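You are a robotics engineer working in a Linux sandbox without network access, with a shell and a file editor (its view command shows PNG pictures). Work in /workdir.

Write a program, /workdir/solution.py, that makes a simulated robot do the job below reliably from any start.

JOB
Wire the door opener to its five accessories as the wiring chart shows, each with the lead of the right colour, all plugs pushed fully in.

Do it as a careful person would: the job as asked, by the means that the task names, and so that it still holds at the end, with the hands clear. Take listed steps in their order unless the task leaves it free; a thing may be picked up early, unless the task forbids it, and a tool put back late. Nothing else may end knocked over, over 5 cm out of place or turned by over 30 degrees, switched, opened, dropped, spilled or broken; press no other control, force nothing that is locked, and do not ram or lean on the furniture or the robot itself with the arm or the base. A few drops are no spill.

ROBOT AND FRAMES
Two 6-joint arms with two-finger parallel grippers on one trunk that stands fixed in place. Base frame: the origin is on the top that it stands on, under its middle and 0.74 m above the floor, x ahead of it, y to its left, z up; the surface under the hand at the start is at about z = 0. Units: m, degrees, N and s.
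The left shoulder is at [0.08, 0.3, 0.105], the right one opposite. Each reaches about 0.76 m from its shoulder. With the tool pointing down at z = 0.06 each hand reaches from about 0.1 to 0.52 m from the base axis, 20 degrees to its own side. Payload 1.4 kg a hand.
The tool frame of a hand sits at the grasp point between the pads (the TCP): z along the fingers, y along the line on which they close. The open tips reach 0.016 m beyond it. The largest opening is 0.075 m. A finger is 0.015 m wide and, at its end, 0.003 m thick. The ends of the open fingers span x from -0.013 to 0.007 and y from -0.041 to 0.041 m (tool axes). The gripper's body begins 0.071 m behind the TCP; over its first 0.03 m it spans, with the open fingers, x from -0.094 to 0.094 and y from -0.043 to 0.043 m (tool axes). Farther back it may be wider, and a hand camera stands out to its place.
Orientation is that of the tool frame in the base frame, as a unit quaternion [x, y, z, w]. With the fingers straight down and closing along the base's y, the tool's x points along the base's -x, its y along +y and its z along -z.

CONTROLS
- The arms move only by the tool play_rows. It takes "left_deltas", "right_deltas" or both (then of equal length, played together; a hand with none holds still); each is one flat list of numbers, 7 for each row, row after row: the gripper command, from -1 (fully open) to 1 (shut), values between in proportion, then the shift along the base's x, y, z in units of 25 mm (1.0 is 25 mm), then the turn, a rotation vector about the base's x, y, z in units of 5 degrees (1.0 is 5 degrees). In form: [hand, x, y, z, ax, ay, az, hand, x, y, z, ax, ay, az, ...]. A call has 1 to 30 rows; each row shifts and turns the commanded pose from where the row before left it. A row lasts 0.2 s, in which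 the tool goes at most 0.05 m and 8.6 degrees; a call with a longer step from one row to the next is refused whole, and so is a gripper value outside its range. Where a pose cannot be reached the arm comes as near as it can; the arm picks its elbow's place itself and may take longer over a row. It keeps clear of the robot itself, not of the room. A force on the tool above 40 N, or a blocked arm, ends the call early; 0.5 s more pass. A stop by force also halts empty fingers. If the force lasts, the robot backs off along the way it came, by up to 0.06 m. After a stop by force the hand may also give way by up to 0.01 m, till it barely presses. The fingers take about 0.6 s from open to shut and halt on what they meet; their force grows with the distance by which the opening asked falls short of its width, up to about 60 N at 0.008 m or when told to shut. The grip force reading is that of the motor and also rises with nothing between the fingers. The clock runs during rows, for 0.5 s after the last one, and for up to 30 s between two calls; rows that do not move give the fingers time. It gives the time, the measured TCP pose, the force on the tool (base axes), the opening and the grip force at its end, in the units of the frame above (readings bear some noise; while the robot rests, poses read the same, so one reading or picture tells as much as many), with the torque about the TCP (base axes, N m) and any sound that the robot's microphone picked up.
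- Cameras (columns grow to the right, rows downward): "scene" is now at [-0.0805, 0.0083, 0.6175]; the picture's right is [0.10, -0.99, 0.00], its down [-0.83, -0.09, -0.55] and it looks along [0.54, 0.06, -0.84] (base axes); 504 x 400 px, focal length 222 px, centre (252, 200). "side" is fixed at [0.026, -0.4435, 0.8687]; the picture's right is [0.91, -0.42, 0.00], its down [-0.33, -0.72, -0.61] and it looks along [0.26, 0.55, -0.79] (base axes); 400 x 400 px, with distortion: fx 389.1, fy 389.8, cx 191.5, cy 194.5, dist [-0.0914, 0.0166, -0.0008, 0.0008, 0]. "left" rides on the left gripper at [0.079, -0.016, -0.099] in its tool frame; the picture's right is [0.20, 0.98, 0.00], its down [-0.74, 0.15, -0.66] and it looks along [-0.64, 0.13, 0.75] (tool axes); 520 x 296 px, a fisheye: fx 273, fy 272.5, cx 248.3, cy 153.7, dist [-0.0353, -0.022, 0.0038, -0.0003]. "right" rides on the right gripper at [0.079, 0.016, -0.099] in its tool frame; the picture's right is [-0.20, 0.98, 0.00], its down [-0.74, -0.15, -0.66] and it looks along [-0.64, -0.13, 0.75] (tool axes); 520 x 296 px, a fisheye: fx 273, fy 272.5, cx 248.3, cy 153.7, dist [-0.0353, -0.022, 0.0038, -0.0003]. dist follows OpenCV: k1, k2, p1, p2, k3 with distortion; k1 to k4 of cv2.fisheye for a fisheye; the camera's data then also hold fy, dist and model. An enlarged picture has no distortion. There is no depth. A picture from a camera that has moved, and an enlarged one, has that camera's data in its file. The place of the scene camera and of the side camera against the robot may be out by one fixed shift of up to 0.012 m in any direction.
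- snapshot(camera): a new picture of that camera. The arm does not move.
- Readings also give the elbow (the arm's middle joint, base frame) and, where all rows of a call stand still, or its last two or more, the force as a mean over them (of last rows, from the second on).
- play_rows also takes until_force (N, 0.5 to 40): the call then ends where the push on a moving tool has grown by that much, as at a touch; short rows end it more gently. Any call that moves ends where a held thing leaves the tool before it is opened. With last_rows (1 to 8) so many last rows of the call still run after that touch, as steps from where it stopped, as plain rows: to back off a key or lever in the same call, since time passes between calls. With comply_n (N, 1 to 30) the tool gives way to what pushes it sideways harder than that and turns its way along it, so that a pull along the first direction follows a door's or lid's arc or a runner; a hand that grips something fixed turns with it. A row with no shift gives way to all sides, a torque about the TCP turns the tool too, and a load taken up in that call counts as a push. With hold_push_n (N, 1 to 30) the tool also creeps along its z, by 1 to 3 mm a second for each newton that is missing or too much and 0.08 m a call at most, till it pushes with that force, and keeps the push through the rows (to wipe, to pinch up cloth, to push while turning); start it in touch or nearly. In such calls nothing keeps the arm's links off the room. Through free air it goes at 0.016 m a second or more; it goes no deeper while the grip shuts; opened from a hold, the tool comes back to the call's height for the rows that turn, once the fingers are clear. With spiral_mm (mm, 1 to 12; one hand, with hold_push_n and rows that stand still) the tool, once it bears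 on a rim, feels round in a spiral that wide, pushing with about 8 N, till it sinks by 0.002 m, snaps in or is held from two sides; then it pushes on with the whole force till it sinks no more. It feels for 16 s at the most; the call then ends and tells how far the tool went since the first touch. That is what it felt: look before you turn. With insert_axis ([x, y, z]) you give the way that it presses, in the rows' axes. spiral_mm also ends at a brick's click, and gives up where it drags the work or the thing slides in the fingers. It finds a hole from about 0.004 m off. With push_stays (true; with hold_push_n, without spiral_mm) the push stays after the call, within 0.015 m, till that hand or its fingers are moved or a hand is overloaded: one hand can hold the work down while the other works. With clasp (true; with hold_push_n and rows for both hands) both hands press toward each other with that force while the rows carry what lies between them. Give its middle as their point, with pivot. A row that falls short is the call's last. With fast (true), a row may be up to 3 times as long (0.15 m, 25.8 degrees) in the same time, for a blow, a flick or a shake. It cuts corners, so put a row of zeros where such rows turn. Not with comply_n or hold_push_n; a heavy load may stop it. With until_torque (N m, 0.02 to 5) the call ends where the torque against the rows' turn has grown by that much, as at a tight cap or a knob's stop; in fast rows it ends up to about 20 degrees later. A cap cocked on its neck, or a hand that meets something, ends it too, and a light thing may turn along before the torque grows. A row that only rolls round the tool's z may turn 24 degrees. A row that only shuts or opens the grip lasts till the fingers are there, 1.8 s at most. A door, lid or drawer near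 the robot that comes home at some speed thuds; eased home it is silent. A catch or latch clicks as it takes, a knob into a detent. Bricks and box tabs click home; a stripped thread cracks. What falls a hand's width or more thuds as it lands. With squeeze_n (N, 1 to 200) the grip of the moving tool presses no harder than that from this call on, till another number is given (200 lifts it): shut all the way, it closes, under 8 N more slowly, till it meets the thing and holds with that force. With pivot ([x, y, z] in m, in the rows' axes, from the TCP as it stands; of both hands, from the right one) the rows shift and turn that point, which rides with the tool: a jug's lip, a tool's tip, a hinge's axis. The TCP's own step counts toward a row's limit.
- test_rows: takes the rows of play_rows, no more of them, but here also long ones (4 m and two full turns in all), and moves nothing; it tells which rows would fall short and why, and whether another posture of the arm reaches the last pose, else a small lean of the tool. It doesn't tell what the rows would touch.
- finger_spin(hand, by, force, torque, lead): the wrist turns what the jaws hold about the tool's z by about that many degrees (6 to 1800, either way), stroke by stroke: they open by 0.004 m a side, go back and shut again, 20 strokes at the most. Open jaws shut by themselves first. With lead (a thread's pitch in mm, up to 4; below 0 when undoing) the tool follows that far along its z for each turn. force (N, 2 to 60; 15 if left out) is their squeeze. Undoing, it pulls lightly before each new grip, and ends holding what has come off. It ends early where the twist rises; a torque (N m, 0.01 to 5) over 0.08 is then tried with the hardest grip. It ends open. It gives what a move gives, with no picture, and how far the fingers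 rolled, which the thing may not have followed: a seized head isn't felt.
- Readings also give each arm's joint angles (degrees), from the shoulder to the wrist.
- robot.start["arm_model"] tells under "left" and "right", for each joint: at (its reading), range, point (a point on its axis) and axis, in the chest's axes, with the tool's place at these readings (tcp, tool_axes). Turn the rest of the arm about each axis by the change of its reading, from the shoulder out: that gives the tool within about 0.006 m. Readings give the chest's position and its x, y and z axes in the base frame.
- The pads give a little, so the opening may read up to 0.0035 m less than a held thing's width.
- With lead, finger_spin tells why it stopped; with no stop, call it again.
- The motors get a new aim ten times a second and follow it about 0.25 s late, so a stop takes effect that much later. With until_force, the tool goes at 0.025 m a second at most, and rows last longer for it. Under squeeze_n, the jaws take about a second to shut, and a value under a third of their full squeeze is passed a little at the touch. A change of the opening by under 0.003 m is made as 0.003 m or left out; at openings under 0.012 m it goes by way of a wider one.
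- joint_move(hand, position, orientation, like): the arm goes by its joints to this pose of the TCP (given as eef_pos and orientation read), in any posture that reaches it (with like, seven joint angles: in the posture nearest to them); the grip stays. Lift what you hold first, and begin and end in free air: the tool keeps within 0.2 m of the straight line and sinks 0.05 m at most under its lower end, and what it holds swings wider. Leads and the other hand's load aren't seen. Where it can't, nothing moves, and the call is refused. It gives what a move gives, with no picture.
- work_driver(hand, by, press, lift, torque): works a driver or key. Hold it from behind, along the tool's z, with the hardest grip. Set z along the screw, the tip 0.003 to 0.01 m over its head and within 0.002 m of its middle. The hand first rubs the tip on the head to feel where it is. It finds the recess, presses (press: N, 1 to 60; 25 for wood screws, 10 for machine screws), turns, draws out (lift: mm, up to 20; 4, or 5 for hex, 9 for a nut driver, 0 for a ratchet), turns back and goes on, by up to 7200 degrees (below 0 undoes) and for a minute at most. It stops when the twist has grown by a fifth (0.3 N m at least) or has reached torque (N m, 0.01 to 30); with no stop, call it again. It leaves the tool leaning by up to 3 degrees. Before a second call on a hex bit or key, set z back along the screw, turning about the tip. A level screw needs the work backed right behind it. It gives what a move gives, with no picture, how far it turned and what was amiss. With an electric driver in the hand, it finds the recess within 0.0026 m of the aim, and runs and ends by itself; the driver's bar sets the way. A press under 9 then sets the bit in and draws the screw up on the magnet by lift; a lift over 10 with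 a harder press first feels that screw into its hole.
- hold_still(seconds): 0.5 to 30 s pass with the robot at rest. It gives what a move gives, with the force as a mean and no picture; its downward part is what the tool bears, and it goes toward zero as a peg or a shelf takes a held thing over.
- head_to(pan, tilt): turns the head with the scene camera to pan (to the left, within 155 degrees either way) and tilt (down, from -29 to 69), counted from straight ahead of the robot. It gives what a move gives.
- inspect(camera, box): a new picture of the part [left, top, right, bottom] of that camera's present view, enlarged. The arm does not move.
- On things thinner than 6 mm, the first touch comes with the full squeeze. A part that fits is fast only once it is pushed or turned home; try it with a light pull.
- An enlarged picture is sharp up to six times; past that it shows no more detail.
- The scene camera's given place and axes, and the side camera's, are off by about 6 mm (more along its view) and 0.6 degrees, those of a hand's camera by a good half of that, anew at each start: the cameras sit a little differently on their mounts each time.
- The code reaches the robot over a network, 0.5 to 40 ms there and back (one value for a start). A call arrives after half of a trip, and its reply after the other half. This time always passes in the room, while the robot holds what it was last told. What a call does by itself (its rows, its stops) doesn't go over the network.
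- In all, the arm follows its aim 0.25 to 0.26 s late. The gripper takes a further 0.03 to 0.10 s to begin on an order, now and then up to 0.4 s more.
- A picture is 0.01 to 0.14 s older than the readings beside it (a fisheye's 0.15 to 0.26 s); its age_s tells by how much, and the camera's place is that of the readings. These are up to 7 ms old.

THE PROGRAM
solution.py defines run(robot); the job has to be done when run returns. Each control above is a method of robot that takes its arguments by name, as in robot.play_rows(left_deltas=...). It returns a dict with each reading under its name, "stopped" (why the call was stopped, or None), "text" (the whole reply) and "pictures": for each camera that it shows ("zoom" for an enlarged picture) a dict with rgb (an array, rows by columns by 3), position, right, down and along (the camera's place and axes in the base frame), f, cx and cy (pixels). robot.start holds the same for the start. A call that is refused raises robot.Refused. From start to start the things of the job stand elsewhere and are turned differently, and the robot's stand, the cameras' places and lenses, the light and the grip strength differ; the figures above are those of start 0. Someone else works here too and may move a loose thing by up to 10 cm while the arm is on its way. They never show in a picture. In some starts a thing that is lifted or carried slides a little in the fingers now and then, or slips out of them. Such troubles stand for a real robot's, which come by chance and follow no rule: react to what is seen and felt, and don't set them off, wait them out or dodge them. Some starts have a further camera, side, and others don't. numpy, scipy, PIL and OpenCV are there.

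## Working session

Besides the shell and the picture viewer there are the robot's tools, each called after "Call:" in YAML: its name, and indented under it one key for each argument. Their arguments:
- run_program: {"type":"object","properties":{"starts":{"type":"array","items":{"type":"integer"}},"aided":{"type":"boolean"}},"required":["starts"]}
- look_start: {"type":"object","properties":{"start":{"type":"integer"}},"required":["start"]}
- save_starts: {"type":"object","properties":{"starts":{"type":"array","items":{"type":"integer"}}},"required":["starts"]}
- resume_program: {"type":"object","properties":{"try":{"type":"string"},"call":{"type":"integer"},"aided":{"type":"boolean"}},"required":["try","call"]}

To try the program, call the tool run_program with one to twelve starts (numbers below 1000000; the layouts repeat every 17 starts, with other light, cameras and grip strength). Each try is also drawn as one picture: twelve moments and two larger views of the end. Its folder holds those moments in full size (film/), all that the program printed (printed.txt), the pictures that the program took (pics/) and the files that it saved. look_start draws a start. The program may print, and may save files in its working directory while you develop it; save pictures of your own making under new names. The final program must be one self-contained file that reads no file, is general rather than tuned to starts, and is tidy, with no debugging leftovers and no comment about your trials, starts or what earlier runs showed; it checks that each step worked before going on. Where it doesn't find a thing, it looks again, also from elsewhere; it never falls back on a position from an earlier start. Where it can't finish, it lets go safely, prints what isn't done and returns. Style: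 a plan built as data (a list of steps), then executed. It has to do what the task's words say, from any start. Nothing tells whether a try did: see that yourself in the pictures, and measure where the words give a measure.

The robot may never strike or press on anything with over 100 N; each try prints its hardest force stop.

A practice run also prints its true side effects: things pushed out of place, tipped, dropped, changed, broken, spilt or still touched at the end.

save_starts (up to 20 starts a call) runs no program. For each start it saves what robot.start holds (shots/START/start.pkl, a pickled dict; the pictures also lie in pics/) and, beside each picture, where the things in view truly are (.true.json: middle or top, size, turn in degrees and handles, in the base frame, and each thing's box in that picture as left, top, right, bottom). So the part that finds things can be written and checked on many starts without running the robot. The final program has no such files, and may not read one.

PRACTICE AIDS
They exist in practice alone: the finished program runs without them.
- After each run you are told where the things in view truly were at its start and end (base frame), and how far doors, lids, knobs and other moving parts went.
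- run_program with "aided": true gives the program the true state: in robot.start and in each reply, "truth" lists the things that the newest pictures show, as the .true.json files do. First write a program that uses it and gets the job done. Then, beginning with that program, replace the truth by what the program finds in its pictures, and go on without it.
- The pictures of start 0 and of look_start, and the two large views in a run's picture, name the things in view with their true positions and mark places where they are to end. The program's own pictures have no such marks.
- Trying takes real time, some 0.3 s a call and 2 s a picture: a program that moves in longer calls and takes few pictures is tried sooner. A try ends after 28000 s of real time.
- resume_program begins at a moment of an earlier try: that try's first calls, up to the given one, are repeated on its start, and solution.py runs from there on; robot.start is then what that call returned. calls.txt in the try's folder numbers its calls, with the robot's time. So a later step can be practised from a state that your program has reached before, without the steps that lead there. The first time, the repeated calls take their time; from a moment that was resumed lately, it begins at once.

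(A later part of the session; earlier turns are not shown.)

```bash
cd /workdir && cat src/z_dev.py && sed -n 1,420p src/f_job.py
```

```text
import pickle, time
NOTES = []
STAGE2 = ("yellow", "red")
VIEWS = []
def note(*a):
    NOTES.append(' '.join(np.array2string(x, precision=1, suppress_small=True, floatmode='fixed') if isinstance(x, np.ndarray) else ('%.2f' % x if isinstance(x, (float, np.floating)) else str(x)) for x in a))
def keep(view, tag='', **extra):
    note('  [view %d] %s' % (len(VIEWS), tag))
    VIEWS.append(dict(tag=tag, jpg=cv2.imencode('.jpg', np.uint8(view.image[:, :, ::-1]), [cv2.IMWRITE_JPEG_QUALITY, 97])[1], state={k: v for k, v in view.__dict__.items() if k != 'image'}, extra=extra))
def truth(colour):
    T=[t for t in REC.last.get('truth',[]) if t['name']==colour+' plug' and t['centre'][2]>0.03]
    return ' '.join('%d,%d,%d/%d/%d'%(*np.round(np.array(t['centre'])*1000),t['yaw']+90,t['tilt']-90) for t in T)
class Recorder:
    def __init__(self, robot):
        self.last = robot.start; self.time = 0.0
        self.robot, self.calls, self.start, self.Refused = robot, [], robot.start, robot.Refused
    def __getattr__(self, name):
        def call(**k):
            r = getattr(self.robot, name)(**k)
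            if name == 'test_rows':
                if 'would fall short' in r['text']: note('   refused', r['text'][r['text'].index('would fall short'):][:110])
                return r
            self.calls.append((name, k, {a: b for a, b in r.items() if a != 'pictures'}))
            self.last = r; self.time = r.get('time', self.time)
            if 'sound' in r.get('text', '') or 'heard' in r.get('text', ''):
                note('   SOUND', [l for l in r['text'].split('\n') if 'sound' in l or 'heard' in l])
            return r
        return call
_run = run
def run(robot):
    rec = Recorder(robot)
    global REC
    REC = rec
    try:
        _run(rec)
    except Exception:
        import traceback
        note(traceback.format_exc()); print(traceback.format_exc()[-600:])
    finally:
        open('notes.txt', 'w').write('\n'.join(NOTES) + '\n')
        pickle.dump((robot.start, rec.calls, VIEWS), open('log.pkl', 'wb'))


# ---------------------------------------------------------------- holding a plug

LEAN = deg(30)                          # keeps the hand's body off the devices
PINCH_DEPTH = 0.0035                    # of the fingertips, below a plug's axis: clear of cables on the table
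OPENING, NARROW, RELEASE = 0.03, 0.018, 0.025
HOVER, POISED = 0.055, 0.008            # heights above a grasp from which the hand camera looks

# along: the fingertips' place on the plug; run_up: from how far behind they come
Grasp = collections.namedtuple("Grasp", "lean turn along run_up")
PLUGGING = Grasp(LEAN, 0.0, -0.0125, 0.016)
PRESSING = Grasp(deg(42), 0.0, -0.0125, 0.016)      # from farther behind: stronger, and clear of a lens hood
SHIFTING = [Grasp(deg(lean), turn, -0.005 * np.cos(turn), 0.016 * (lean == 30))
            for turn in (0.0, np.pi) for lean in (30, 15, 3, -12, -25)]


def hand_hull():
    """Points on the outside of the open hand and its camera, in the tool frame."""
    points = []
    for z in np.arange(0.016, -0.072, -0.008):
        front, rear = max(0.6 * z - 0.018, (z - 0.0135) / 0.42), 0.016 - 0.55 * z
        thickness = max(0.0062 - 0.2 * z, min(0.002 - 0.7 * z, 0.028))
        for x, y in ((front, 0.0), (rear, 0.0), (0.0, thickness)):
            points += [[x, side * (OPENING / 2 + y), z] for side in (-1, 1)]
    points += itertools.product(np.linspace(-0.094, 0.094, 5), (-0.043, 0, 0.043), (-0.071, -0.101))
    points += itertools.product((0.1,), (-0.035, 0, 0.035), (-0.09, -0.125))
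    return np.array(points)


HULL = hand_hull()


def tool_pose(plug, grasp):
    """Where the tool stands when it holds a plug that lies at this pose."""
    forward = plug.axes[:, 0]
    rise = np.arcsin(forward[2]) * np.cos(grasp.turn)
    tool = rot(UP * (yaw_of(forward) + grasp.turn)) @ leaning(grasp.lean + min(rise, deg(6)))
    return plug.centre + forward * grasp.along - UP * PINCH_DEPTH - tool @ FINGERTIP, tool


def approach(arm, plug, grasp, height):
    """The posture at this height on the way down to a grasp, or None."""
    position, tool = tool_pose(plug, grasp)
    step = UP * height + heading(yaw_of(tool[:, 0])) * grasp.run_up * (height > 0)
    if height > POISED:
        return arm.solve(position + step, tool)
    q = arm.solve(position, tool)
    return None if q is None else arm.shifted(q, step)


class Held:
    """A plug between the fingers: its centre and axes in the tool frame."""

    def __init__(self, arm, colour, plug):
        self.arm, self.colour, self.source = arm, colour, plug
        self.centre = arm.axes.T @ (plug.centre - arm.position) * [1, 0, 1]
        forward = unit(arm.axes.T @ plug.axes[:, 0] * [1, 0, 1])
        sideways = np.array([0.0, np.sign(arm.axes[:, 1] @ plug.axes[:, 1]), 0.0])
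        self.axes = np.c_[forward, sideways, np.cross(forward, sideways)]
        self.taken = self.centre, self.axes

    @property
    def tip(self):
        return self.centre + self.axes[:, 0] * TIP

    def pose(self):
        return Plug(self.arm.position + self.arm.axes @ self.centre, self.arm.axes @ self.axes)

    def tool_for(self, plug):
        """The tool pose that brings the plug to this pose."""
        tool = plug.axes @ self.axes.T
        return plug.centre - tool @ self.centre, tool

    def feel(self):
        if self.arm.gap < 0.0125:
            raise Trouble(f"the {self.colour} plug slipped out of the fingers")

    def check(self, view):
        """Measure where the plug sits in the fingers now: it may have slid."""
        self.feel()
        arm = self.arm
        rate = plug_rate(self.colour, close_up_likeness(view, self.colour, arm.tint))
        hidden = covered(view, arm.finger_solids())
        centre, axes = arm.position + arm.axes @ self.taken[0], arm.axes @ self.taken[1]
        *pose, match = fit_plug(view, centre, axes, rate, [0.0006] * 3 + [0.01, 0.012, 0.01], 0.0015, hidden)
        if match < 0.65:
            *slid, better = max((fit_plug(view, centre + axes @ [ahead, 0, up], axes @ rot([0, pitch, 0]), rate,
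                                          [0.003, 0.0006, 0.003, 0.01, 0.1, 0.01], 0.003, hidden)
                                 for ahead in (0, -0.006, 0.006) for up in (0, -0.004, 0.004)
                                 for pitch in deg([0, -14, 14])), key=lambda fit: fit[2])
            note("   slid?", match, better)  #DBG
            if better > max(match + 0.12, 0.55):
                pose, match = slid, better
                self.taken = arm.axes.T @ (pose[0] - arm.position), arm.axes.T @ pose[1]
        if match < 0.35:
            raise Trouble(f"the {self.colour} plug does not show between the fingers")
        self.centre, self.axes = arm.axes.T @ (pose[0] - arm.position), arm.axes.T @ pose[1]
        note("   held", self.centre * 1000, np.degrees(rotvec(leaning(LEAN) @ self.axes)), match)  #DBG

    def hides(self, view):
        return covered(view, self.arm.finger_solids() + plug_parts(*self.pose())[:2], 0.0008)

    def check_unhooked(self):
        """Make sure that no other cable has come up with the plug."""
        arm, plug = self.arm, self.pose()
        view = arm.look(plug.centre, 0.028)
        top = [[x, y, HALF_WIDTH] for x in np.linspace(-0.012, 0.012, 13) for y in (-0.004, 0, 0.004)]
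        uv = view.project(plug.centre + np.array(top) @ plug.axes.T)
        planes = hsv(sample(view.image, uv)[None], arm.tint)
        foreign = max((hue_likeness(planes, colour) * (planes[1] > 0.66 * (colour != "purple"))).mean()
                      for colour in HUES if colour != self.colour)
        keep(view, "lifted " + self.colour, tint=arm.tint, pose=tuple(plug))  #DBG
        note("   foreign", float(foreign))  #DBG
        if foreign > 0.1:
            raise Trouble(f"another cable lies across the {self.colour} plug")

    def way(self, poses, step=0.02):
        """The arm's path that takes the plug through these poses, or None."""
        path = self.arm.line([self.tool_for(pose) for pose in poses], step=step)
        return path if path is not None and self.arm.admits(path) else None

    def haul(self, poses, step=0.02):
        """Move the plug through these poses, but stop if its cable holds it back."""
        arm, path = self.arm, self.way(poses, step)
        if path is None:
            raise Trouble(f"the {arm.side} arm cannot carry the {self.colour} plug there")
        for part in np.array_split(path, (len(path) + 3) // 4):
            arm.move(part, 1)
            lag = arm.forward(part[-1])[0] - arm.position
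            note("   haul", arm.position * 1000, lag * 1000, arm.gap * 1000)  #DBG
            self.feel()
            if np.linalg.norm(lag) > 0.024:
                raise Trouble(f"the {self.colour} lead is caught")


# ---------------------------------------------------------------- what the hands do

LOW_CARRY, HIGH_CARRY = 0.035, 0.075    # over the bare table, and over cables that hang from sockets
REACH = 0.52                            # farther out an arm sags and sticks
DRAW = 0.065
FIRM, FIRMEST = (20, 24, 28, 31), (20, 26, 30, 34, 38, 42, 46)      # N, pushes on a plug
NUDGES = [(0, 0), (0, 0), (0, -1.5), (0, 1.5), (1.5, 0), (-1.5, 0)]     # mm, leftward and up


class Hands:
    """Both arms at the bench. Places are given as the head sees them; each arm reckons them a little differently."""

    def __init__(self, robot, bench):
        self.arms = [Arm(robot, side) for side in ("left", "right")]
        self.bench = bench
        self.sighted = {arm: {} for arm in self.arms}   # socket: its pose as that arm reckons it
        self.held = None

    # ------------------------------------------------ getting about

    def offset(self, arm, point):
        """What to add to a place seen by the head to get it as this arm reckons."""
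        sockets, sighted = self.bench.sockets, self.sighted[arm]
        if not sighted:
            return np.zeros(3)
        name = min(sighted, key=lambda n: distance(sockets[n], point))
        return sighted[name].centre - sockets[name]

    def reckoned(self, arm, plug):
        return Plug(plug.centre + self.offset(arm, plug.centre), plug.axes)

    def room(self, arm, q):
        """The hand's distance from the devices, the plugs that stand in them and the robot's own feet."""
        position, axes, _ = arm.forward(q)
        hull = position + HULL @ axes.T
        feet = [(other.points[0], 0.045) for other in self.arms] + [(np.zeros(3), 0.03)]
        room = min(distance(hull[:, :2], foot[:2]).min() - radius for foot, radius in feet)
        bench = self.bench
        boxes = [([0, bench.span[0], 0], [0.13, bench.span[1], 0.105])]
        for name, socket in bench.sockets.items():
            along = bench.local(socket)[1]
            if name in bench.standing:
                boxes.append(([-0.032, along - 0.008, 0.037], [0, along + 0.008, 0.053]))
            if name.startswith("BEAM"):
                boxes.append(([-0.014, along - 0.013, 0.06], [0, along + 0.013, 0.088]))
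        low, high = np.array(boxes).transpose(1, 0, 2)[:, :, None]
        local = bench.local(hull - self.offset(arm, position))
        return min(room, np.linalg.norm(over(np.maximum(low - local, local - high)), axis=-1).min())

    def can_take(self, arm, plug, grasp):
        """Whether a hand gets to a plug in this way, with a little to spare near the arm's foot."""
        centre, axes = self.reckoned(arm, plug)
        if distance(centre, arm.points[0]) > REACH:
            return False
        centre = centre + unit((arm.points[0] - centre) * [1, 1, 0]) * 0.006
        postures = []
        for height in (0, POISED, HOVER):
            postures.insert(0, approach(arm, Plug(centre, axes), grasp, height))
            if postures[0] is None or self.room(arm, postures[0]) < 0.003:
                return False
        return self.route(arm, postures) is not None

    def can_serve(self, arm, name):
        seat = Plug(self.bench.seat(name), self.bench.axes)
        return distance(seat.centre, arm.points[0]) < REACH and arm.solve(*tool_pose(seat, PLUGGING)) is not None

    def nearest(self, point):
        return sorted(self.arms, key=lambda arm: distance(point, arm.points[0]))

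    def server(self, plug, name):
        """The arm best placed to bring a plug from this pose straight to a socket, or None."""
        arms = self.nearest((2 * self.bench.sockets[name] + plug.centre) / 3)
        return next((arm for arm in arms if self.can_serve(arm, name) and self.can_take(arm, plug, PLUGGING)), None)

    def route(self, arm, goals):
        """A path for an empty hand to these postures, high enough to clear everything, or None."""
        spare = min(0.015, *(self.room(arm, q) for q in [arm.q] + goals)) - 0.004
        for height in (0.11, 0.135, 0.16, 0.2, 0.25):
            up, down = ([arm.raised(q, level) for level in (0.07, height)] for q in (arm.q, goals[0]))
            path = arm.between(up + down[::-1] + goals, 0.035)
            if (all(arm.forward(q)[0][2] > 0.08 for q in np.linspace(up[1], down[1], 12))
                    and all(self.room(arm, q) > spare for q in path) and arm.admits(path)):
                return path
        return None

    def travel(self, arm, goal):
        if goal is None:
            raise Trouble(f"out of the {arm.side} arm's reach")
        for other in self.arms:
            if other is not arm and goal is not PARKED:
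                self.park(other)
        arm.move(self.route(arm, [goal]))

    def park(self, arm):
        if np.abs(arm.q - PARKED).max() > deg(8):
            if self.route(arm, [PARKED]) is None:   # folded up tight: first unfold a little
                arm.move(arm.between([arm.shifted(arm.q, heading(-arm.outward * arm.q[0]) * 0.02 + UP * 0.02)], 0.01))
            self.travel(arm, PARKED)
        if arm.adrift:
            arm.jump(PARKED)

    # ------------------------------------------------ getting ready

    def ready(self, arm):
        """Find the hand camera's true place from the fingertips, then swing out of the head's view."""
        arm.fingers(0.04, 0)
        arm.move(arm.between([RAISED], 0.035), 0)
        arm.jump(RAISED)
        for turn in (-28, -42, -16, -55):
            arm.move(arm.between([deg([turn, 0, 100, 78, 90, 0])], 0.035))
            middle = arm.position + arm.axes @ FINGERTIP
            view = arm.look(middle, 0.035)
            expected = middle + np.outer([-1, 1], arm.axes[:, 1]) * (arm.gap / 2 + 0.0015)
            found = find_fingertips(view, expected, arm.axes[:, 2])
            keep(view, "tips")  #DBG
            if found is not None:
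                break
        arm.move(arm.between([PARKED], 0.035), 0)
        if found is None:
            raise Trouble(f"could not make out the {arm.side} fingertips")
        tool = view.axes @ arm.camera_axes.T
        arm.camera_at = arm.camera_at + tool.T @ (middle - found)
        note("mount", arm.side, tool.T @ (middle - found) * 1000)  #DBG
        tint = np.median(view.image[:view.size[1] // 3].reshape(-1, 3), 0)
        arm.tint = tint / tint.mean()

    def take_bearings(self, arm, near):
        """Tie an arm's reckoning to the head's at an accessory's socket, which has no look-alike beside it."""
        if not self.sighted[arm]:
            free = [name for name in ACCESSORIES if name not in self.bench.standing and self.can_serve(arm, name)]
            if free:
                self.sight(arm, min(free, key=lambda name: distance(self.bench.sockets[name], near)))

    def sight(self, arm, name):
        """Measure a socket with the empty hand, from nearly the posture in which it will be served."""
        socket, axes = self.bench.sockets[name], self.bench.axes
        if name not in ACCESSORIES:
            self.take_bearings(arm, socket)
        if name in self.sighted[arm]:
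            return
        guess = socket + self.offset(arm, socket)
        reach = 0.045 if name in ACCESSORIES else 0.026
        arm.fingers(0.05, 0)
        for stand in ([-0.075, 0, 0.035], [-0.09, 0.015, 0.05], [-0.09, -0.015, 0.03]):
            self.travel(arm, arm.solve(guess + axes @ stand, axes @ leaning(LEAN)))
            view = arm.look(guess, reach + 0.003)
            rings = find_rings(view, guess, axes, (-reach, reach), (-0.035, 0.035))
            fits = [fit_ring(view, point, axes, (0.005, 0.02, 0.08), 0.002) for _, point in rings[:3]]
            keep(view, "sight " + name)  #DBG
            note("sight", name, *[x for f in fits for x in ((f[0] - guess) * 1000, np.degrees(rotvec(f[1])), f[2])])  #DBG
            fits = [f for f in fits if f[2] > 0.78 and abs((f[0] - guess) @ axes[:, 1]) < reach - 0.008]
            if fits:
                self.sighted[arm][name] = Plug(*max(fits, key=lambda f: f[2])[:2])
                return
        raise Trouble(f"could not make out the socket of {name}")

    # ------------------------------------------------ taking and laying down

    def find(self, arm, colour, guess, reach):
        """The plug that the hand camera sees near this pose."""
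        view = arm.look(guess.centre, reach + 0.022)
        likeness, hidden = close_up_likeness(view, colour, arm.tint), covered(view, arm.finger_solids(), 0.001)
        score, centre, axes = search_plug(view, guess.centre, rot(UP * yaw_of(guess.axes[:, 0])), likeness, reach, hidden)
        fits = [fit_plug(view, centre, axes @ rot([roll, 0, 0]), plug_rate(colour, likeness),
                         [0.005] * 3 + [0.1, 0.07, 0.1], 0.002, hidden) for roll in deg([0, -18, 18])]
        *pose, match = fits[0] if fits[0][2] > 0.75 else max(fits, key=lambda fit: fit[2])
        keep(view, "find " + colour, guess=tuple(guess), tint=arm.tint, solids=arm.finger_solids())  #DBG
        note("find", score, (pose[0] - guess.centre) * 1000, pose[0] * 1000, np.degrees(rotvec(pose[1])), match)  #DBG
        if score < 0.3 or match < 0.5:
            raise Trouble(f"the {colour} plug is not where it was seen")
        return Plug(*pose)

    def track(self, arm, colour, plug):
        view = arm.look(plug.centre, 0.028)
        rate = plug_rate(colour, close_up_likeness(view, colour, arm.tint))
        hidden = covered(view, arm.finger_solids(), 0.001)
        *pose, match = fit_plug(view, *plug, rate, [0.003] * 3 + [0.04] * 3, 0.003, hidden)
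        keep(view, "track " + colour, guess=tuple(plug), tint=arm.tint, solids=arm.finger_solids())  #DBG
        note("track", (pose[0] - plug.centre) * 1000, np.degrees(rotvec(pose[1])), match)  #DBG
        return Plug(*pose) if match > 0.65 else self.find(arm, colour, plug, 0.012)

    def take(self, arm, colour, plug, grasp):
        """Home in on a plug with the hand camera, come at it from behind and grip it."""
        self.take_bearings(arm, plug.centre)
        plug = self.reckoned(arm, plug)
        arm.fingers(OPENING, 0)
        self.travel(arm, approach(arm, plug, grasp, HOVER))
        plug = self.find(arm, colour, plug, 0.027)
        behind = approach(arm, plug, grasp, POISED)
        if behind is None:
            raise Trouble(f"the {colour} plug lies out of reach")
        arm.fingers(NARROW if grasp.run_up else OPENING, 0)     # keeps other cables out on the way down
        arm.move(arm.between([arm.raised(behind, arm.forward(behind)[0][2] + 0.022)], 0.012))
        arm.move(arm.between([behind], 0.007), 0)
        arm.fingers(OPENING, 1)
        for attempt in range(7):
            plug = self.track(arm, colour, plug)
            error = (tool_pose(plug, grasp)[0] - arm.position) @ plug.axes
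            note("   error", error * 1000)  #DBG
            miss = np.abs(error / [0.0015, 0.003, 0.0015]).max()
            if miss < 1 + 0.2 * over(attempt - 2) or attempt == 6:
                break
            if abs(error[0]) > 0.008 or error[2] < -0.006:      # not there yet: line up first, and stay off the table
                error = error * [abs(error[1]) < 0.004, 1, 1] + [0, 0, 0.003 if abs(error[1]) < 0.004 else POISED]
            arm.shift(plug.axes @ error, tries=1)
        if miss > 3:
            raise Trouble(f"something keeps the hand from the {colour} plug")
        self.held = Held(arm, colour, plug)
        arm.fingers(0.0, 5)
        note("grip", arm.gap * 1000, self.held.centre * 1000, np.degrees(rotvec(leaning(LEAN) @ self.held.axes)), "err", error * 1000)  #DBG
        if not 0.0128 < arm.gap < 0.0155:
            raise Trouble(f"the grip on the {colour} plug is not clean")

    def lift(self):
        """Draw the held plug from under whatever lies over its pin, and raise it well clear of the devices."""
        held, bench = self.held, self.bench
        centre, axes = held.pose()
        seen = centre - self.offset(held.arm, centre)
        others = [lead for lead in bench.leads if lead.colour != held.colour]
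        pinned = bench.gap_to(others, seen + np.outer([0.012, 0.022], axes[:, 0])).min() < 0.012
        for draw in (0.035, 0.02, 0.0) if pinned else (0.004, 0.0):
            drawn = centre + UP * 0.003 - heading(yaw_of(axes[:, 0])) * draw
            away = bench.axes[:, 0] * over(bench.local(seen + drawn - centre)[0] + 0.065)
            poses = [Plug(drawn, axes), Plug(drawn - away + UP * 0.024, axes)]
            if held.way(poses):
                break
        held.haul(poses)
        held.check_unhooked()

    def carry(self, goal):
        """Carry the held plug, over any cable that hangs in its way, to this pose (as its arm reckons)."""
        held, bench = self.held, self.bench
        start = held.pose()
        offset = self.offset(held.arm, start.centre)
        hanging = [lead for lead in bench.leads if lead.colour != held.colour and bench.standing & set(lead.sockets)]
        crosses = bench.gap_to(hanging, np.linspace(start.centre, goal.centre, 30) - offset).min() < 0.05
        height = max((HIGH_CARRY if crosses else LOW_CARRY) + offset[2], goal.centre[2])
        held.haul([Plug(pose.centre * [1, 1, 0] + UP * height, pose.axes) for pose in (start, goal)] + [goal])

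    def let_go(self, arm):
        arm.fingers(RELEASE)
        self.held = None
        back = heading(yaw_of(arm.axes[:, 0])) * 0.02 - self.bench.axes[:, 0] * 0.005
        clear = arm.shifted(arm.q, back + UP * 0.015)
        if arm.margin(clear) < 0 or self.room(arm, clear) < min(self.room(arm, arm.q), 0.003):
            clear = arm.q
        arm.move(arm.between([clear, arm.raised(clear, arm.position[2] + 0.035)], 0.015), 0)

    def move_plug(self, arm, colour, plug, grasp, place):
        """Lay a plug down somewhere else."""
        self.take(arm, colour, plug, grasp)
        self.lift()
        table = self.held.source.centre[2]
        centre, axes = self.reckoned(arm, place)
        self.carry(Plug(centre * [1, 1, 0] + UP * min(table, centre[2] + 0.004), axes))
        self.let_go(arm)

    def draw_by_cable(self, arm, spot, grasp, way):
        """Pinch a cable where it lies on the table and draw it along this way."""
        self.take_bearings(arm, spot.centre)
        spot = self.reckoned(arm, Plug(spot.centre * [1, 1, 0], spot.axes))
        arm.fingers(OPENING, 0)
        self.travel(arm, approach(arm, spot, grasp, HOVER))
        arm.move(arm.between([approach(arm, spot, grasp, POISED)], 0.012))
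        for _ in range(4):      # down, until the table holds the fingertips up
            before = arm.position[2]
            arm.play([arm.aim + arm.shifted(arm.q, UP * -0.007) - arm.q], 2)
            note("   down", arm.position * 1000)  #DBG
            if before - arm.position[2] < 0.003:
                break
        arm.fingers(0.0, 5)
        caught = arm.gap > 0.0005
        note("cable grip", arm.gap * 1000, (tool_pose(spot, grasp)[0] - arm.position) * 1000)  #DBG
        if caught:
            arm.move(arm.line([(arm.position + UP * 0.008 + end, arm.axes) for end in (0, way)], step=0.012))
        self.let_go(arm)
        if not caught:
            raise Trouble("the fingers missed the cable")

    def put_back(self):
        """Lay a plug that is still in the hand back where it came from; one that sticks in a socket stays."""
        held, bench = self.held, self.bench
        held.arm.relax()
        held.feel()
```

```bash
cd /workdir && sed -n 420,810p src/f_job.py
```

```text
        held.feel()
        centre, axes = held.pose()
        if centre[2] < held.source.centre[2] + 0.012:
            return
        away = bench.axes[:, 0] * over(bench.local(centre - self.offset(held.arm, centre))[0] + 0.055)
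        held.haul([Plug(centre - away, axes)], 0.008)
        try:
            self.carry(held.source)
        except Trouble:
            held.arm.relax()
            held.feel()
            centre, axes = held.pose()
            held.haul([Plug(centre * [1, 1, 0] + UP * held.source.centre[2], axes)])

    def recover(self):
        """After a step has failed: lay down what is held and get the hands out of the way."""
        moves = [self.put_back, functools.partial(self.let_go, self.held.arm)] if self.held else []
        if self.bench.sockets:
            moves += [functools.partial(self.park, arm) for arm in self.arms for _ in range(2)]
        for move in moves:
            with contextlib.suppress(Trouble):
                move()

    # ------------------------------------------------ plugging in

    def bring_before(self, name):
        """Carry the held plug to where the socket's ring shows between the fingers."""
        held, arm = self.held, self.held.arm
        socket, axes = self.sighted[arm][name]
        final = arm.solve(*held.tool_for(Plug(socket - axes[:, 0] * TIP, axes)))
        if final is None:
            raise Trouble(f"cannot bring the plug square to {name}")
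        position, tool, _ = arm.forward(arm.shifted(final, axes @ arm.peek, held.tip))
        self.carry(Plug(position + tool @ held.centre, tool @ held.axes))

    def enter(self, name):
        """Steer the held plug's pin into the socket's hole, by sight and by touch."""
        held, arm = self.held, self.held.arm
        socket, axes = self.sighted[arm][name]
        inward = axes[:, 0]

        def tip():
            return arm.position + arm.axes @ held.tip

        def go(place, tries=1):
            arm.shift(socket + axes @ place - tip(), held.tip, tries=tries)

        def look(search, depth_spread):
            view = arm.look([socket, held.pose().centre - inward * HALF_LENGTH], 0.015)
            keep(view, "aim " + name, tint=arm.tint)  #DBG
            held.check(view)
            hidden = held.hides(view)
            rings = find_rings(view, socket, axes, (-0.02, 0.02), (-0.02, 0.02), hidden) if search else []
            guess = rings[0][1] if rings else socket
            centre, _, match = fit_ring(view, guess, axes, (0.003, depth_spread, 0.004), 0.0025, hidden)
            note("   ring", len(rings), (centre - socket) @ axes * 1000, match, "tip", (tip() - centre) @ axes * 1000, truth(held.colour))  #DBG
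            return centre if match > (0.4 if search else 0.12) else None

        for aside in ((0, 0, 0), (-0.008, 0, -0.006), (-0.008, 0.007, -0.003), (-0.008, -0.007, -0.003)):
            if distance(tip(), socket + axes @ (arm.peek + aside)) > 0.006:
                go(arm.peek + aside)
            found = look(True, 0.003)
            if found is not None:
                break
        else:
            raise Trouble(f"lost sight of the socket of {name}")
        socket = found
        for nudge in NUDGES:
            aim = np.r_[0.0, nudge] * 0.001
            for stand_off in (0.013, 0.006):
                go(aim - [stand_off, 0, 0])
                found = look(False, 0.0005)
                socket = socket if found is None else found
                if np.linalg.norm(rotvec(axes.T @ held.pose().axes)) > deg(9):
                    raise Trouble(f"the {held.colour} plug has turned in the fingers")
            go(aim - [0.001, 0, 0], 2)
            go(aim + [0.005, 0, 0])
            note("   touch", (tip() - socket) @ axes * 1000, np.degrees(rotvec(axes.T @ held.pose().axes)), truth(held.colour))  #DBG
            self.press((6, 14))
            touch = tip()
            note("   pressed", (touch - socket) @ axes * 1000, truth(held.colour))  #DBG
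            if arm.snapped or arm.holds_fast():
                return
            arm.shift(-inward * 0.01, held.tip, tries=1)
            if (touch - tip()) @ inward < 0.003:    # it will not come back, so it is in the hole after all
                note("   will not come back")  #DBG
                return
            # The pin met the face beside the hole, and that tells how far away the face really is.
            sight_line = socket - arm.position - arm.axes @ arm.camera_at
            beyond = np.clip((touch - socket) @ inward - 0.002, -0.006, 0.006)
            note("   MISS", beyond * 1000)  #DBG
            socket = socket + sight_line * beyond / (sight_line @ inward)
        raise Trouble(f"the pin did not find the hole of {name}")

    def press(self, forces, travel=0.0):
        """Push the held plug towards the devices, harder and harder, until it is heard to snap home."""
        held, arm, inward = self.held, self.held.arm, self.bench.axes[:, 0]
        rest = arm.shifted(arm.q, inward * travel, held.tip)
        for force in forces:
            if not arm.snapped:
                arm.push(rest, inward * force, held.tip)
                note("   push", force, np.array(arm.reply.get(arm.side + "_mean force", arm.force)), truth(held.colour))  #DBG
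        arm.relax()
        return arm.snapped


# ---------------------------------------------------------------- the job

SLACK = 0.22                            # how far apart a lead's ends may be before the loose one is dragged
ARCH_MARGIN = 0.03                      # room for the fingers beside a hanging cable
PLACES = [Plug(np.array([x, y, HALF_WIDTH]), rot(UP * yaw)) for x in np.arange(0.15, 0.37, 0.0125)
          for y in np.arange(-0.5, 0.501, 0.0125) for yaw in deg([0, -30, 30])]
MOVES, ATTEMPTS, ROUNDS = 7, 4, 3

End = collections.namedtuple("End", "lead plug socket side mate mate_socket")   # side: 1 for the left end, else -1


class Job:
    """Decides which plug goes where, and in what order, so that no cable traps another's plug."""

    def __init__(self, robot):
        self.bench = Bench(robot)
        self.hands = Hands(robot, self.bench)
        self.seated = set()         # sockets in which a plug has snapped home
        self.order = []
        self.up_to_date = False     # whether the head has looked since the hands last worked
        self.failures = []          # where plugs lay that could not be taken
        self.pressed = collections.Counter()    # how often a plug has been pressed in vain at a socket

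    def survey(self):
        self.bench.search(self.bench.read_chart, "a readable wiring chart")
        self.bench.search(self.bench.find_sockets, "all the sockets")
        note(self.bench.chart, *[x for n, p in self.bench.sockets.items() for x in (n, p * 1000)])  #DBG

    def look_over(self, leads):
        """Bring the picture of the table up to date; look from elsewhere if one of these leads doesn't show."""
        def attempt():
            if not self.up_to_date:
                self.bench.scan()
                self.seated -= self.bench.empty
            self.up_to_date = all(self.bench.accounted(lead) for lead in leads)
            return self.up_to_date

        for arm in self.hands.arms:
            self.hands.park(arm)
        with contextlib.suppress(Trouble):
            self.bench.search(attempt, "every plug")

    def done(self, lead):
        return len(self.seated & set(lead.sockets))

    def loose_ends(self, lead):
        """The lead's plugs on the table, each with its socket: the left plug goes to the left one."""
        bench = self.bench
        plugs = bench.loose[lead.colour]
        sockets = [name for name in lead.sockets if name not in bench.standing | self.seated]
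        if len(plugs) == 1:
            sockets.sort(key=lambda name: distance(bench.sockets[name], plugs[0].centre))
        ends = []
        for index, (plug, name) in enumerate(zip(plugs, sockets)):
            left = name == lead.sockets[0]
            other = lead.sockets[int(left)]
            mate = plugs[1 - index].centre if len(plugs) == len(sockets) == 2 else bench.seat(other)
            ends.append(End(lead, plug, name, 1 if left else -1, mate, other))
        return ends

    # ------------------------------------------------ keeping the plugs free

    def choose_order(self):
        """The order of the leads in which the fewest plugs have to be moved out of the way."""
        bench = self.bench
        todo = [lead for lead in bench.leads if self.done(lead) < 2]

        def cost(first, later):
            buried = sum(bench.under_arch([first], end.plug.centre, ARCH_MARGIN) for end in self.loose_ends(later))
            crowded = sum(bench.gap_to([later], end.plug.centre) < 0.013 for end in self.loose_ends(first))
            fenced = sum(bench.under_arch([first], bench.seat(name), 0) for name in later.sockets)
            return buried + 0.4 * crowded + 0.6 * fenced

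        costs = {pair: cost(*pair) for pair in itertools.permutations(todo, 2)}
        self.order = min(itertools.permutations(todo),
                         key=lambda order: sum(costs[pair] for pair in itertools.combinations(order, 2)))
        note("order", *[lead.colour for lead in self.order], float(sum(costs[pair] for pair in itertools.combinations(self.order, 2))))  #DBG

    def arches_before(self, lead):
        """The other leads that will hang from their sockets by the time this one is plugged in."""
        later = self.order[self.order.index(lead):]
        return [other for other in self.bench.leads if other not in later]

    def strain(self, end, points, other):
        """How ill a plug at these points goes with its lead's other end being at `other`: dragged, or crossed."""
        return over(distance(points, other) - SLACK) + over(0.04 - end.side * (points - other)[..., 1])

    def covered(self, end):
        """Whether another cable is in the way of gripping this plug."""
        bench, (centre, axes) = self.bench, end.plug
        others = [lead for lead in bench.leads if lead is not end.lead]
        hanging = [lead for lead in others if self.done(lead) == 2]
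        body = centre + np.outer([-0.012, -0.006, 0.0], axes[:, 0])
        return (bench.under_arch(hanging, centre, -0.005) or bench.gap_to(hanging, body).min() < 0.015
                or bench.gap_to(others, body).min() < 0.002
                or sum(distance(point, centre) < 0.015 for point in self.failures) % 3 == 2)

    def best_move(self, end):
        """The best way to lay this plug somewhere free and handy: (gain, arm, grasp, place), or None."""
        bench, hands = self.bench, self.hands
        places = PLACES + [end.plug]
        points = np.array([place.centre for place in places])
        forward = np.array([place.axes[:, 0] for place in places])
        footprint = points[:, None] + forward[:, None] * np.array([[0.022], [0], [-0.02], [-0.04]])
        others = [lead for lead in bench.leads if lead is not end.lead]
        handiness = (0.4 * distance(points, bench.seat(end.socket)) + self.strain(end, points, bench.seat(end.mate_socket))
                     + 3 * self.strain(end, points, end.mate + [0, 0.02 * end.side, 0]))
        costs = (handiness + 0.3 * distance(points, end.plug.centre) + 0.03 * np.abs(forward[:, 1])
                 + 5 * over(0.028 - bench.gap_to(others, footprint).min(1))
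                 + bench.under_arch(self.arches_before(end.lead), points, ARCH_MARGIN + 0.012))
        ways = [(arm, grasp) for grasp in SHIFTING for arm in hands.nearest(end.plug.centre)
                if hands.can_take(arm, end.plug, grasp)]
        ways.sort(key=lambda way: distance(way[0].points[0], end.plug.centre) > 0.45)
        for index in np.argsort(costs[:-1])[:800 * bool(ways)]:
            place = places[index]
            if bench.on_open_table(place.centre, 0.065) and hands.server(place, end.socket):
                for arm, grasp in ways:
                    if hands.can_take(arm, place, grasp):
                        return handiness[-1] - handiness[index], arm, grasp, place
        return None

    @contextlib.contextmanager
    def handling(self, end):
        """Keep count of where a plug could not be handled, so that another way is tried there."""
        self.up_to_date = False
        self.failures.append(end.plug.centre)
        yield
        self.failures.pop()

    def shift(self, ends):
        """Move one of these plugs to a better place: by itself if it can be gripped, or else by its cable."""
        moves = [(self.best_move(end), end) for end in ends if not self.covered(end)]
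        move, end = max(((move, end) for move, end in moves if move), key=lambda m: m[0][0], default=(None, ends[0]))
        if move is None:
            return self.draw_clear(end)
        gain, arm, grasp, place = move
        note("-- shift", end.lead.colour, end.plug.centre * 1000, arm.side, np.degrees(np.array(grasp[:2])), place.centre * 1000, np.degrees(yaw_of(place.axes[:, 0])), gain)  #DBG
        with self.handling(end):
            self.hands.move_plug(arm, end.lead.colour, end.plug, grasp, place)

    def draw_clear(self, end):
        """Draw a plug by its cable from under what covers it, or towards the open middle of the table."""
        bench, hands = self.bench, self.hands
        others = [lead for lead in bench.leads if lead is not end.lead]
        hanging = [lead for lead in others if self.done(lead) == 2]
        spots = bench.trace(end.lead.colour, end.plug)[2:]
        spots.sort(key=lambda spot: 0.1 * distance(spot.centre, end.plug.centre)
                   + over(0.022 - bench.gap_to(others, spot.centre))
                   + 0.03 * bench.under_arch(hanging, spot.centre, 0.015))
        covered = self.covered(end)
        middle = np.array([0.26, 0.12 * np.sign(end.plug.centre[1]), HALF_WIDTH])
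        self.up_to_date = False
        self.failures.append(end.plug.centre)
        for spot, grasp in itertools.product(spots, [grasp for grasp in SHIFTING if not grasp.run_up]):
            way = DRAW * (-spot.axes[:, 0] if covered else unit(middle - end.plug.centre))
            for arm in hands.nearest(spot.centre):
                if all(hands.can_take(arm, Plug(spot.centre + step, spot.axes), grasp) for step in (0, way)):
                    note("-- draw", end.lead.colour, end.plug.centre * 1000, arm.side, np.degrees(np.array(grasp[:2])), spot.centre * 1000, way * 1000)  #DBG
                    return hands.draw_by_cable(arm, spot, grasp, way)
        raise Trouble(f"neither hand gets to the {end.lead.colour} plug or its cable")

    def make_room(self, lead):
        """Move the plugs of the leads still to come from where this one is going to hang."""
        later = self.order[self.order.index(lead) + 1:]
        for _ in range(MOVES):
            self.look_over([])
            buried = [end for other in later for end in self.loose_ends(other)
                      if self.bench.under_arch([lead], end.plug.centre, ARCH_MARGIN)]
            if not buried:
                return
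            self.shift(buried)

    # ------------------------------------------------ plugging in

    def plug_in(self, lead, count):
        """Go on until `count` ends of this lead are home."""
        bench, hands = self.bench, self.hands
        for move in range(MOVES):
            self.look_over([lead])
            if self.done(lead) >= count:
                return
            half_in = sorted(bench.standing & set(lead.sockets) - self.seated)
            ends = self.loose_ends(lead)
            if half_in:
                self.finish(lead, half_in[0])
                continue
            if not ends:
                raise Trouble(f"could not find a loose {lead.colour} plug")

            def drag(end):
                return sum(self.strain(mate, mate.plug.centre, bench.seat(end.socket))
                           for mate in ends if mate is not end)

            end = min(ends, key=lambda e: drag(e) + 0.01 * self.covered(e) + 0.01 * (not hands.server(e.plug, e.socket))
                      + 0.001 * distance(e.mate, bench.seat(e.socket)))
            arm = hands.server(end.plug, end.socket)
            note("-- ends", *[x for e in ends for x in (e.socket, drag(e), bool(self.covered(e)))])  #DBG
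            if drag(end) > 0.03 and move < 3:
                self.shift(ends)
            elif arm is None or self.covered(end) and move < 4:
                self.shift([end])
            else:
                self.connect(arm, end)
        raise Trouble(f"could not lay the {lead.colour} lead ready")

    def connect(self, arm, end):
        hands = self.hands
        note("-- connect", end.lead.colour, end.socket, arm.side)  #DBG
        hands.sight(arm, end.socket)
        with self.handling(end):
            hands.take(arm, end.lead.colour, end.plug, PLUGGING)
            hands.lift()
            hands.bring_before(end.socket)
        arm.snapped = False
        hands.enter(end.socket)
        if hands.press(FIRM if end.lead.colour not in STAGE2 else (), 0.003):
            self.seated.add(end.socket)
        elif not arm.holds_fast():
            raise Trouble(f"the plug does not hold in {end.socket}")
        hands.let_go(arm)

    def finish(self, lead, name):
        """Push home a plug that stands in its socket but has not snapped in."""
        hands, bench = self.hands, self.bench
        arm = hands.nearest(bench.sockets[name])[0]
        note("-- finish", name)  #DBG
        if self.pressed[name] >= ATTEMPTS:
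            raise Trouble(f"the plug was not heard to snap home in {name}")
        self.up_to_date, arm.snapped = False, False
        hands.take(arm, lead.colour, Plug(bench.seat(name) - bench.axes[:, 0] * 0.004, bench.axes), PRESSING)
        if hands.press(FIRMEST, 0.003):
            self.seated.add(name)
        self.pressed[name] += not arm.snapped
        hands.let_go(arm)

    # ------------------------------------------------ the plan

    def preparation(self):
        steps = [(f"get the {arm.side} arm ready", self.hands.ready, (arm,)) for arm in self.hands.arms]
        return steps + [("read the chart and find the sockets", self.survey, ())]

    def wiring(self):
        """The steps for all the leads that are not yet in at both ends."""
        self.look_over(self.bench.leads)
        self.choose_order()
        return [step for lead in self.order for step in (
            (f"make room for the {lead.colour} lead", self.make_room, (lead,)),
            (f"plug in one end of the {lead.colour} lead", self.plug_in, (lead, 1)),
            (f"plug in the other end of the {lead.colour} lead", self.plug_in, (lead, 2)))]

    def left_to_do(self):
        return [f"the {lead.colour} lead is not plugged into {name}"
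                for lead in self.bench.leads for name in lead.sockets if name not in self.seated]


def execute(job, plan):
    """Carry out the steps; one that fails is tried again. Gives those that did not work out."""
    failed = []
    for title, action, arguments in plan:
        for _ in range(ATTEMPTS):
            note("==", title, REC.time)  #DBG
            try:
                action(*arguments)
                break
            except Trouble as trouble:
                reason = trouble
                note("TROUBLE", int(REC.time), trouble)  #DBG
                job.hands.recover()
        else:
            failed.append(f"could not {title}: {reason}")
    return failed


def run(robot):
    job = Job(robot)
    failed = execute(job, job.preparation())
    if not failed:
        for _ in range(ROUNDS):
            plan = []
            with contextlib.suppress(Trouble):
                plan = job.wiring()
            failed = execute(job, plan)
    job.hands.recover()
    for line in failed + job.left_to_do():
        print("Not done:", line)
```

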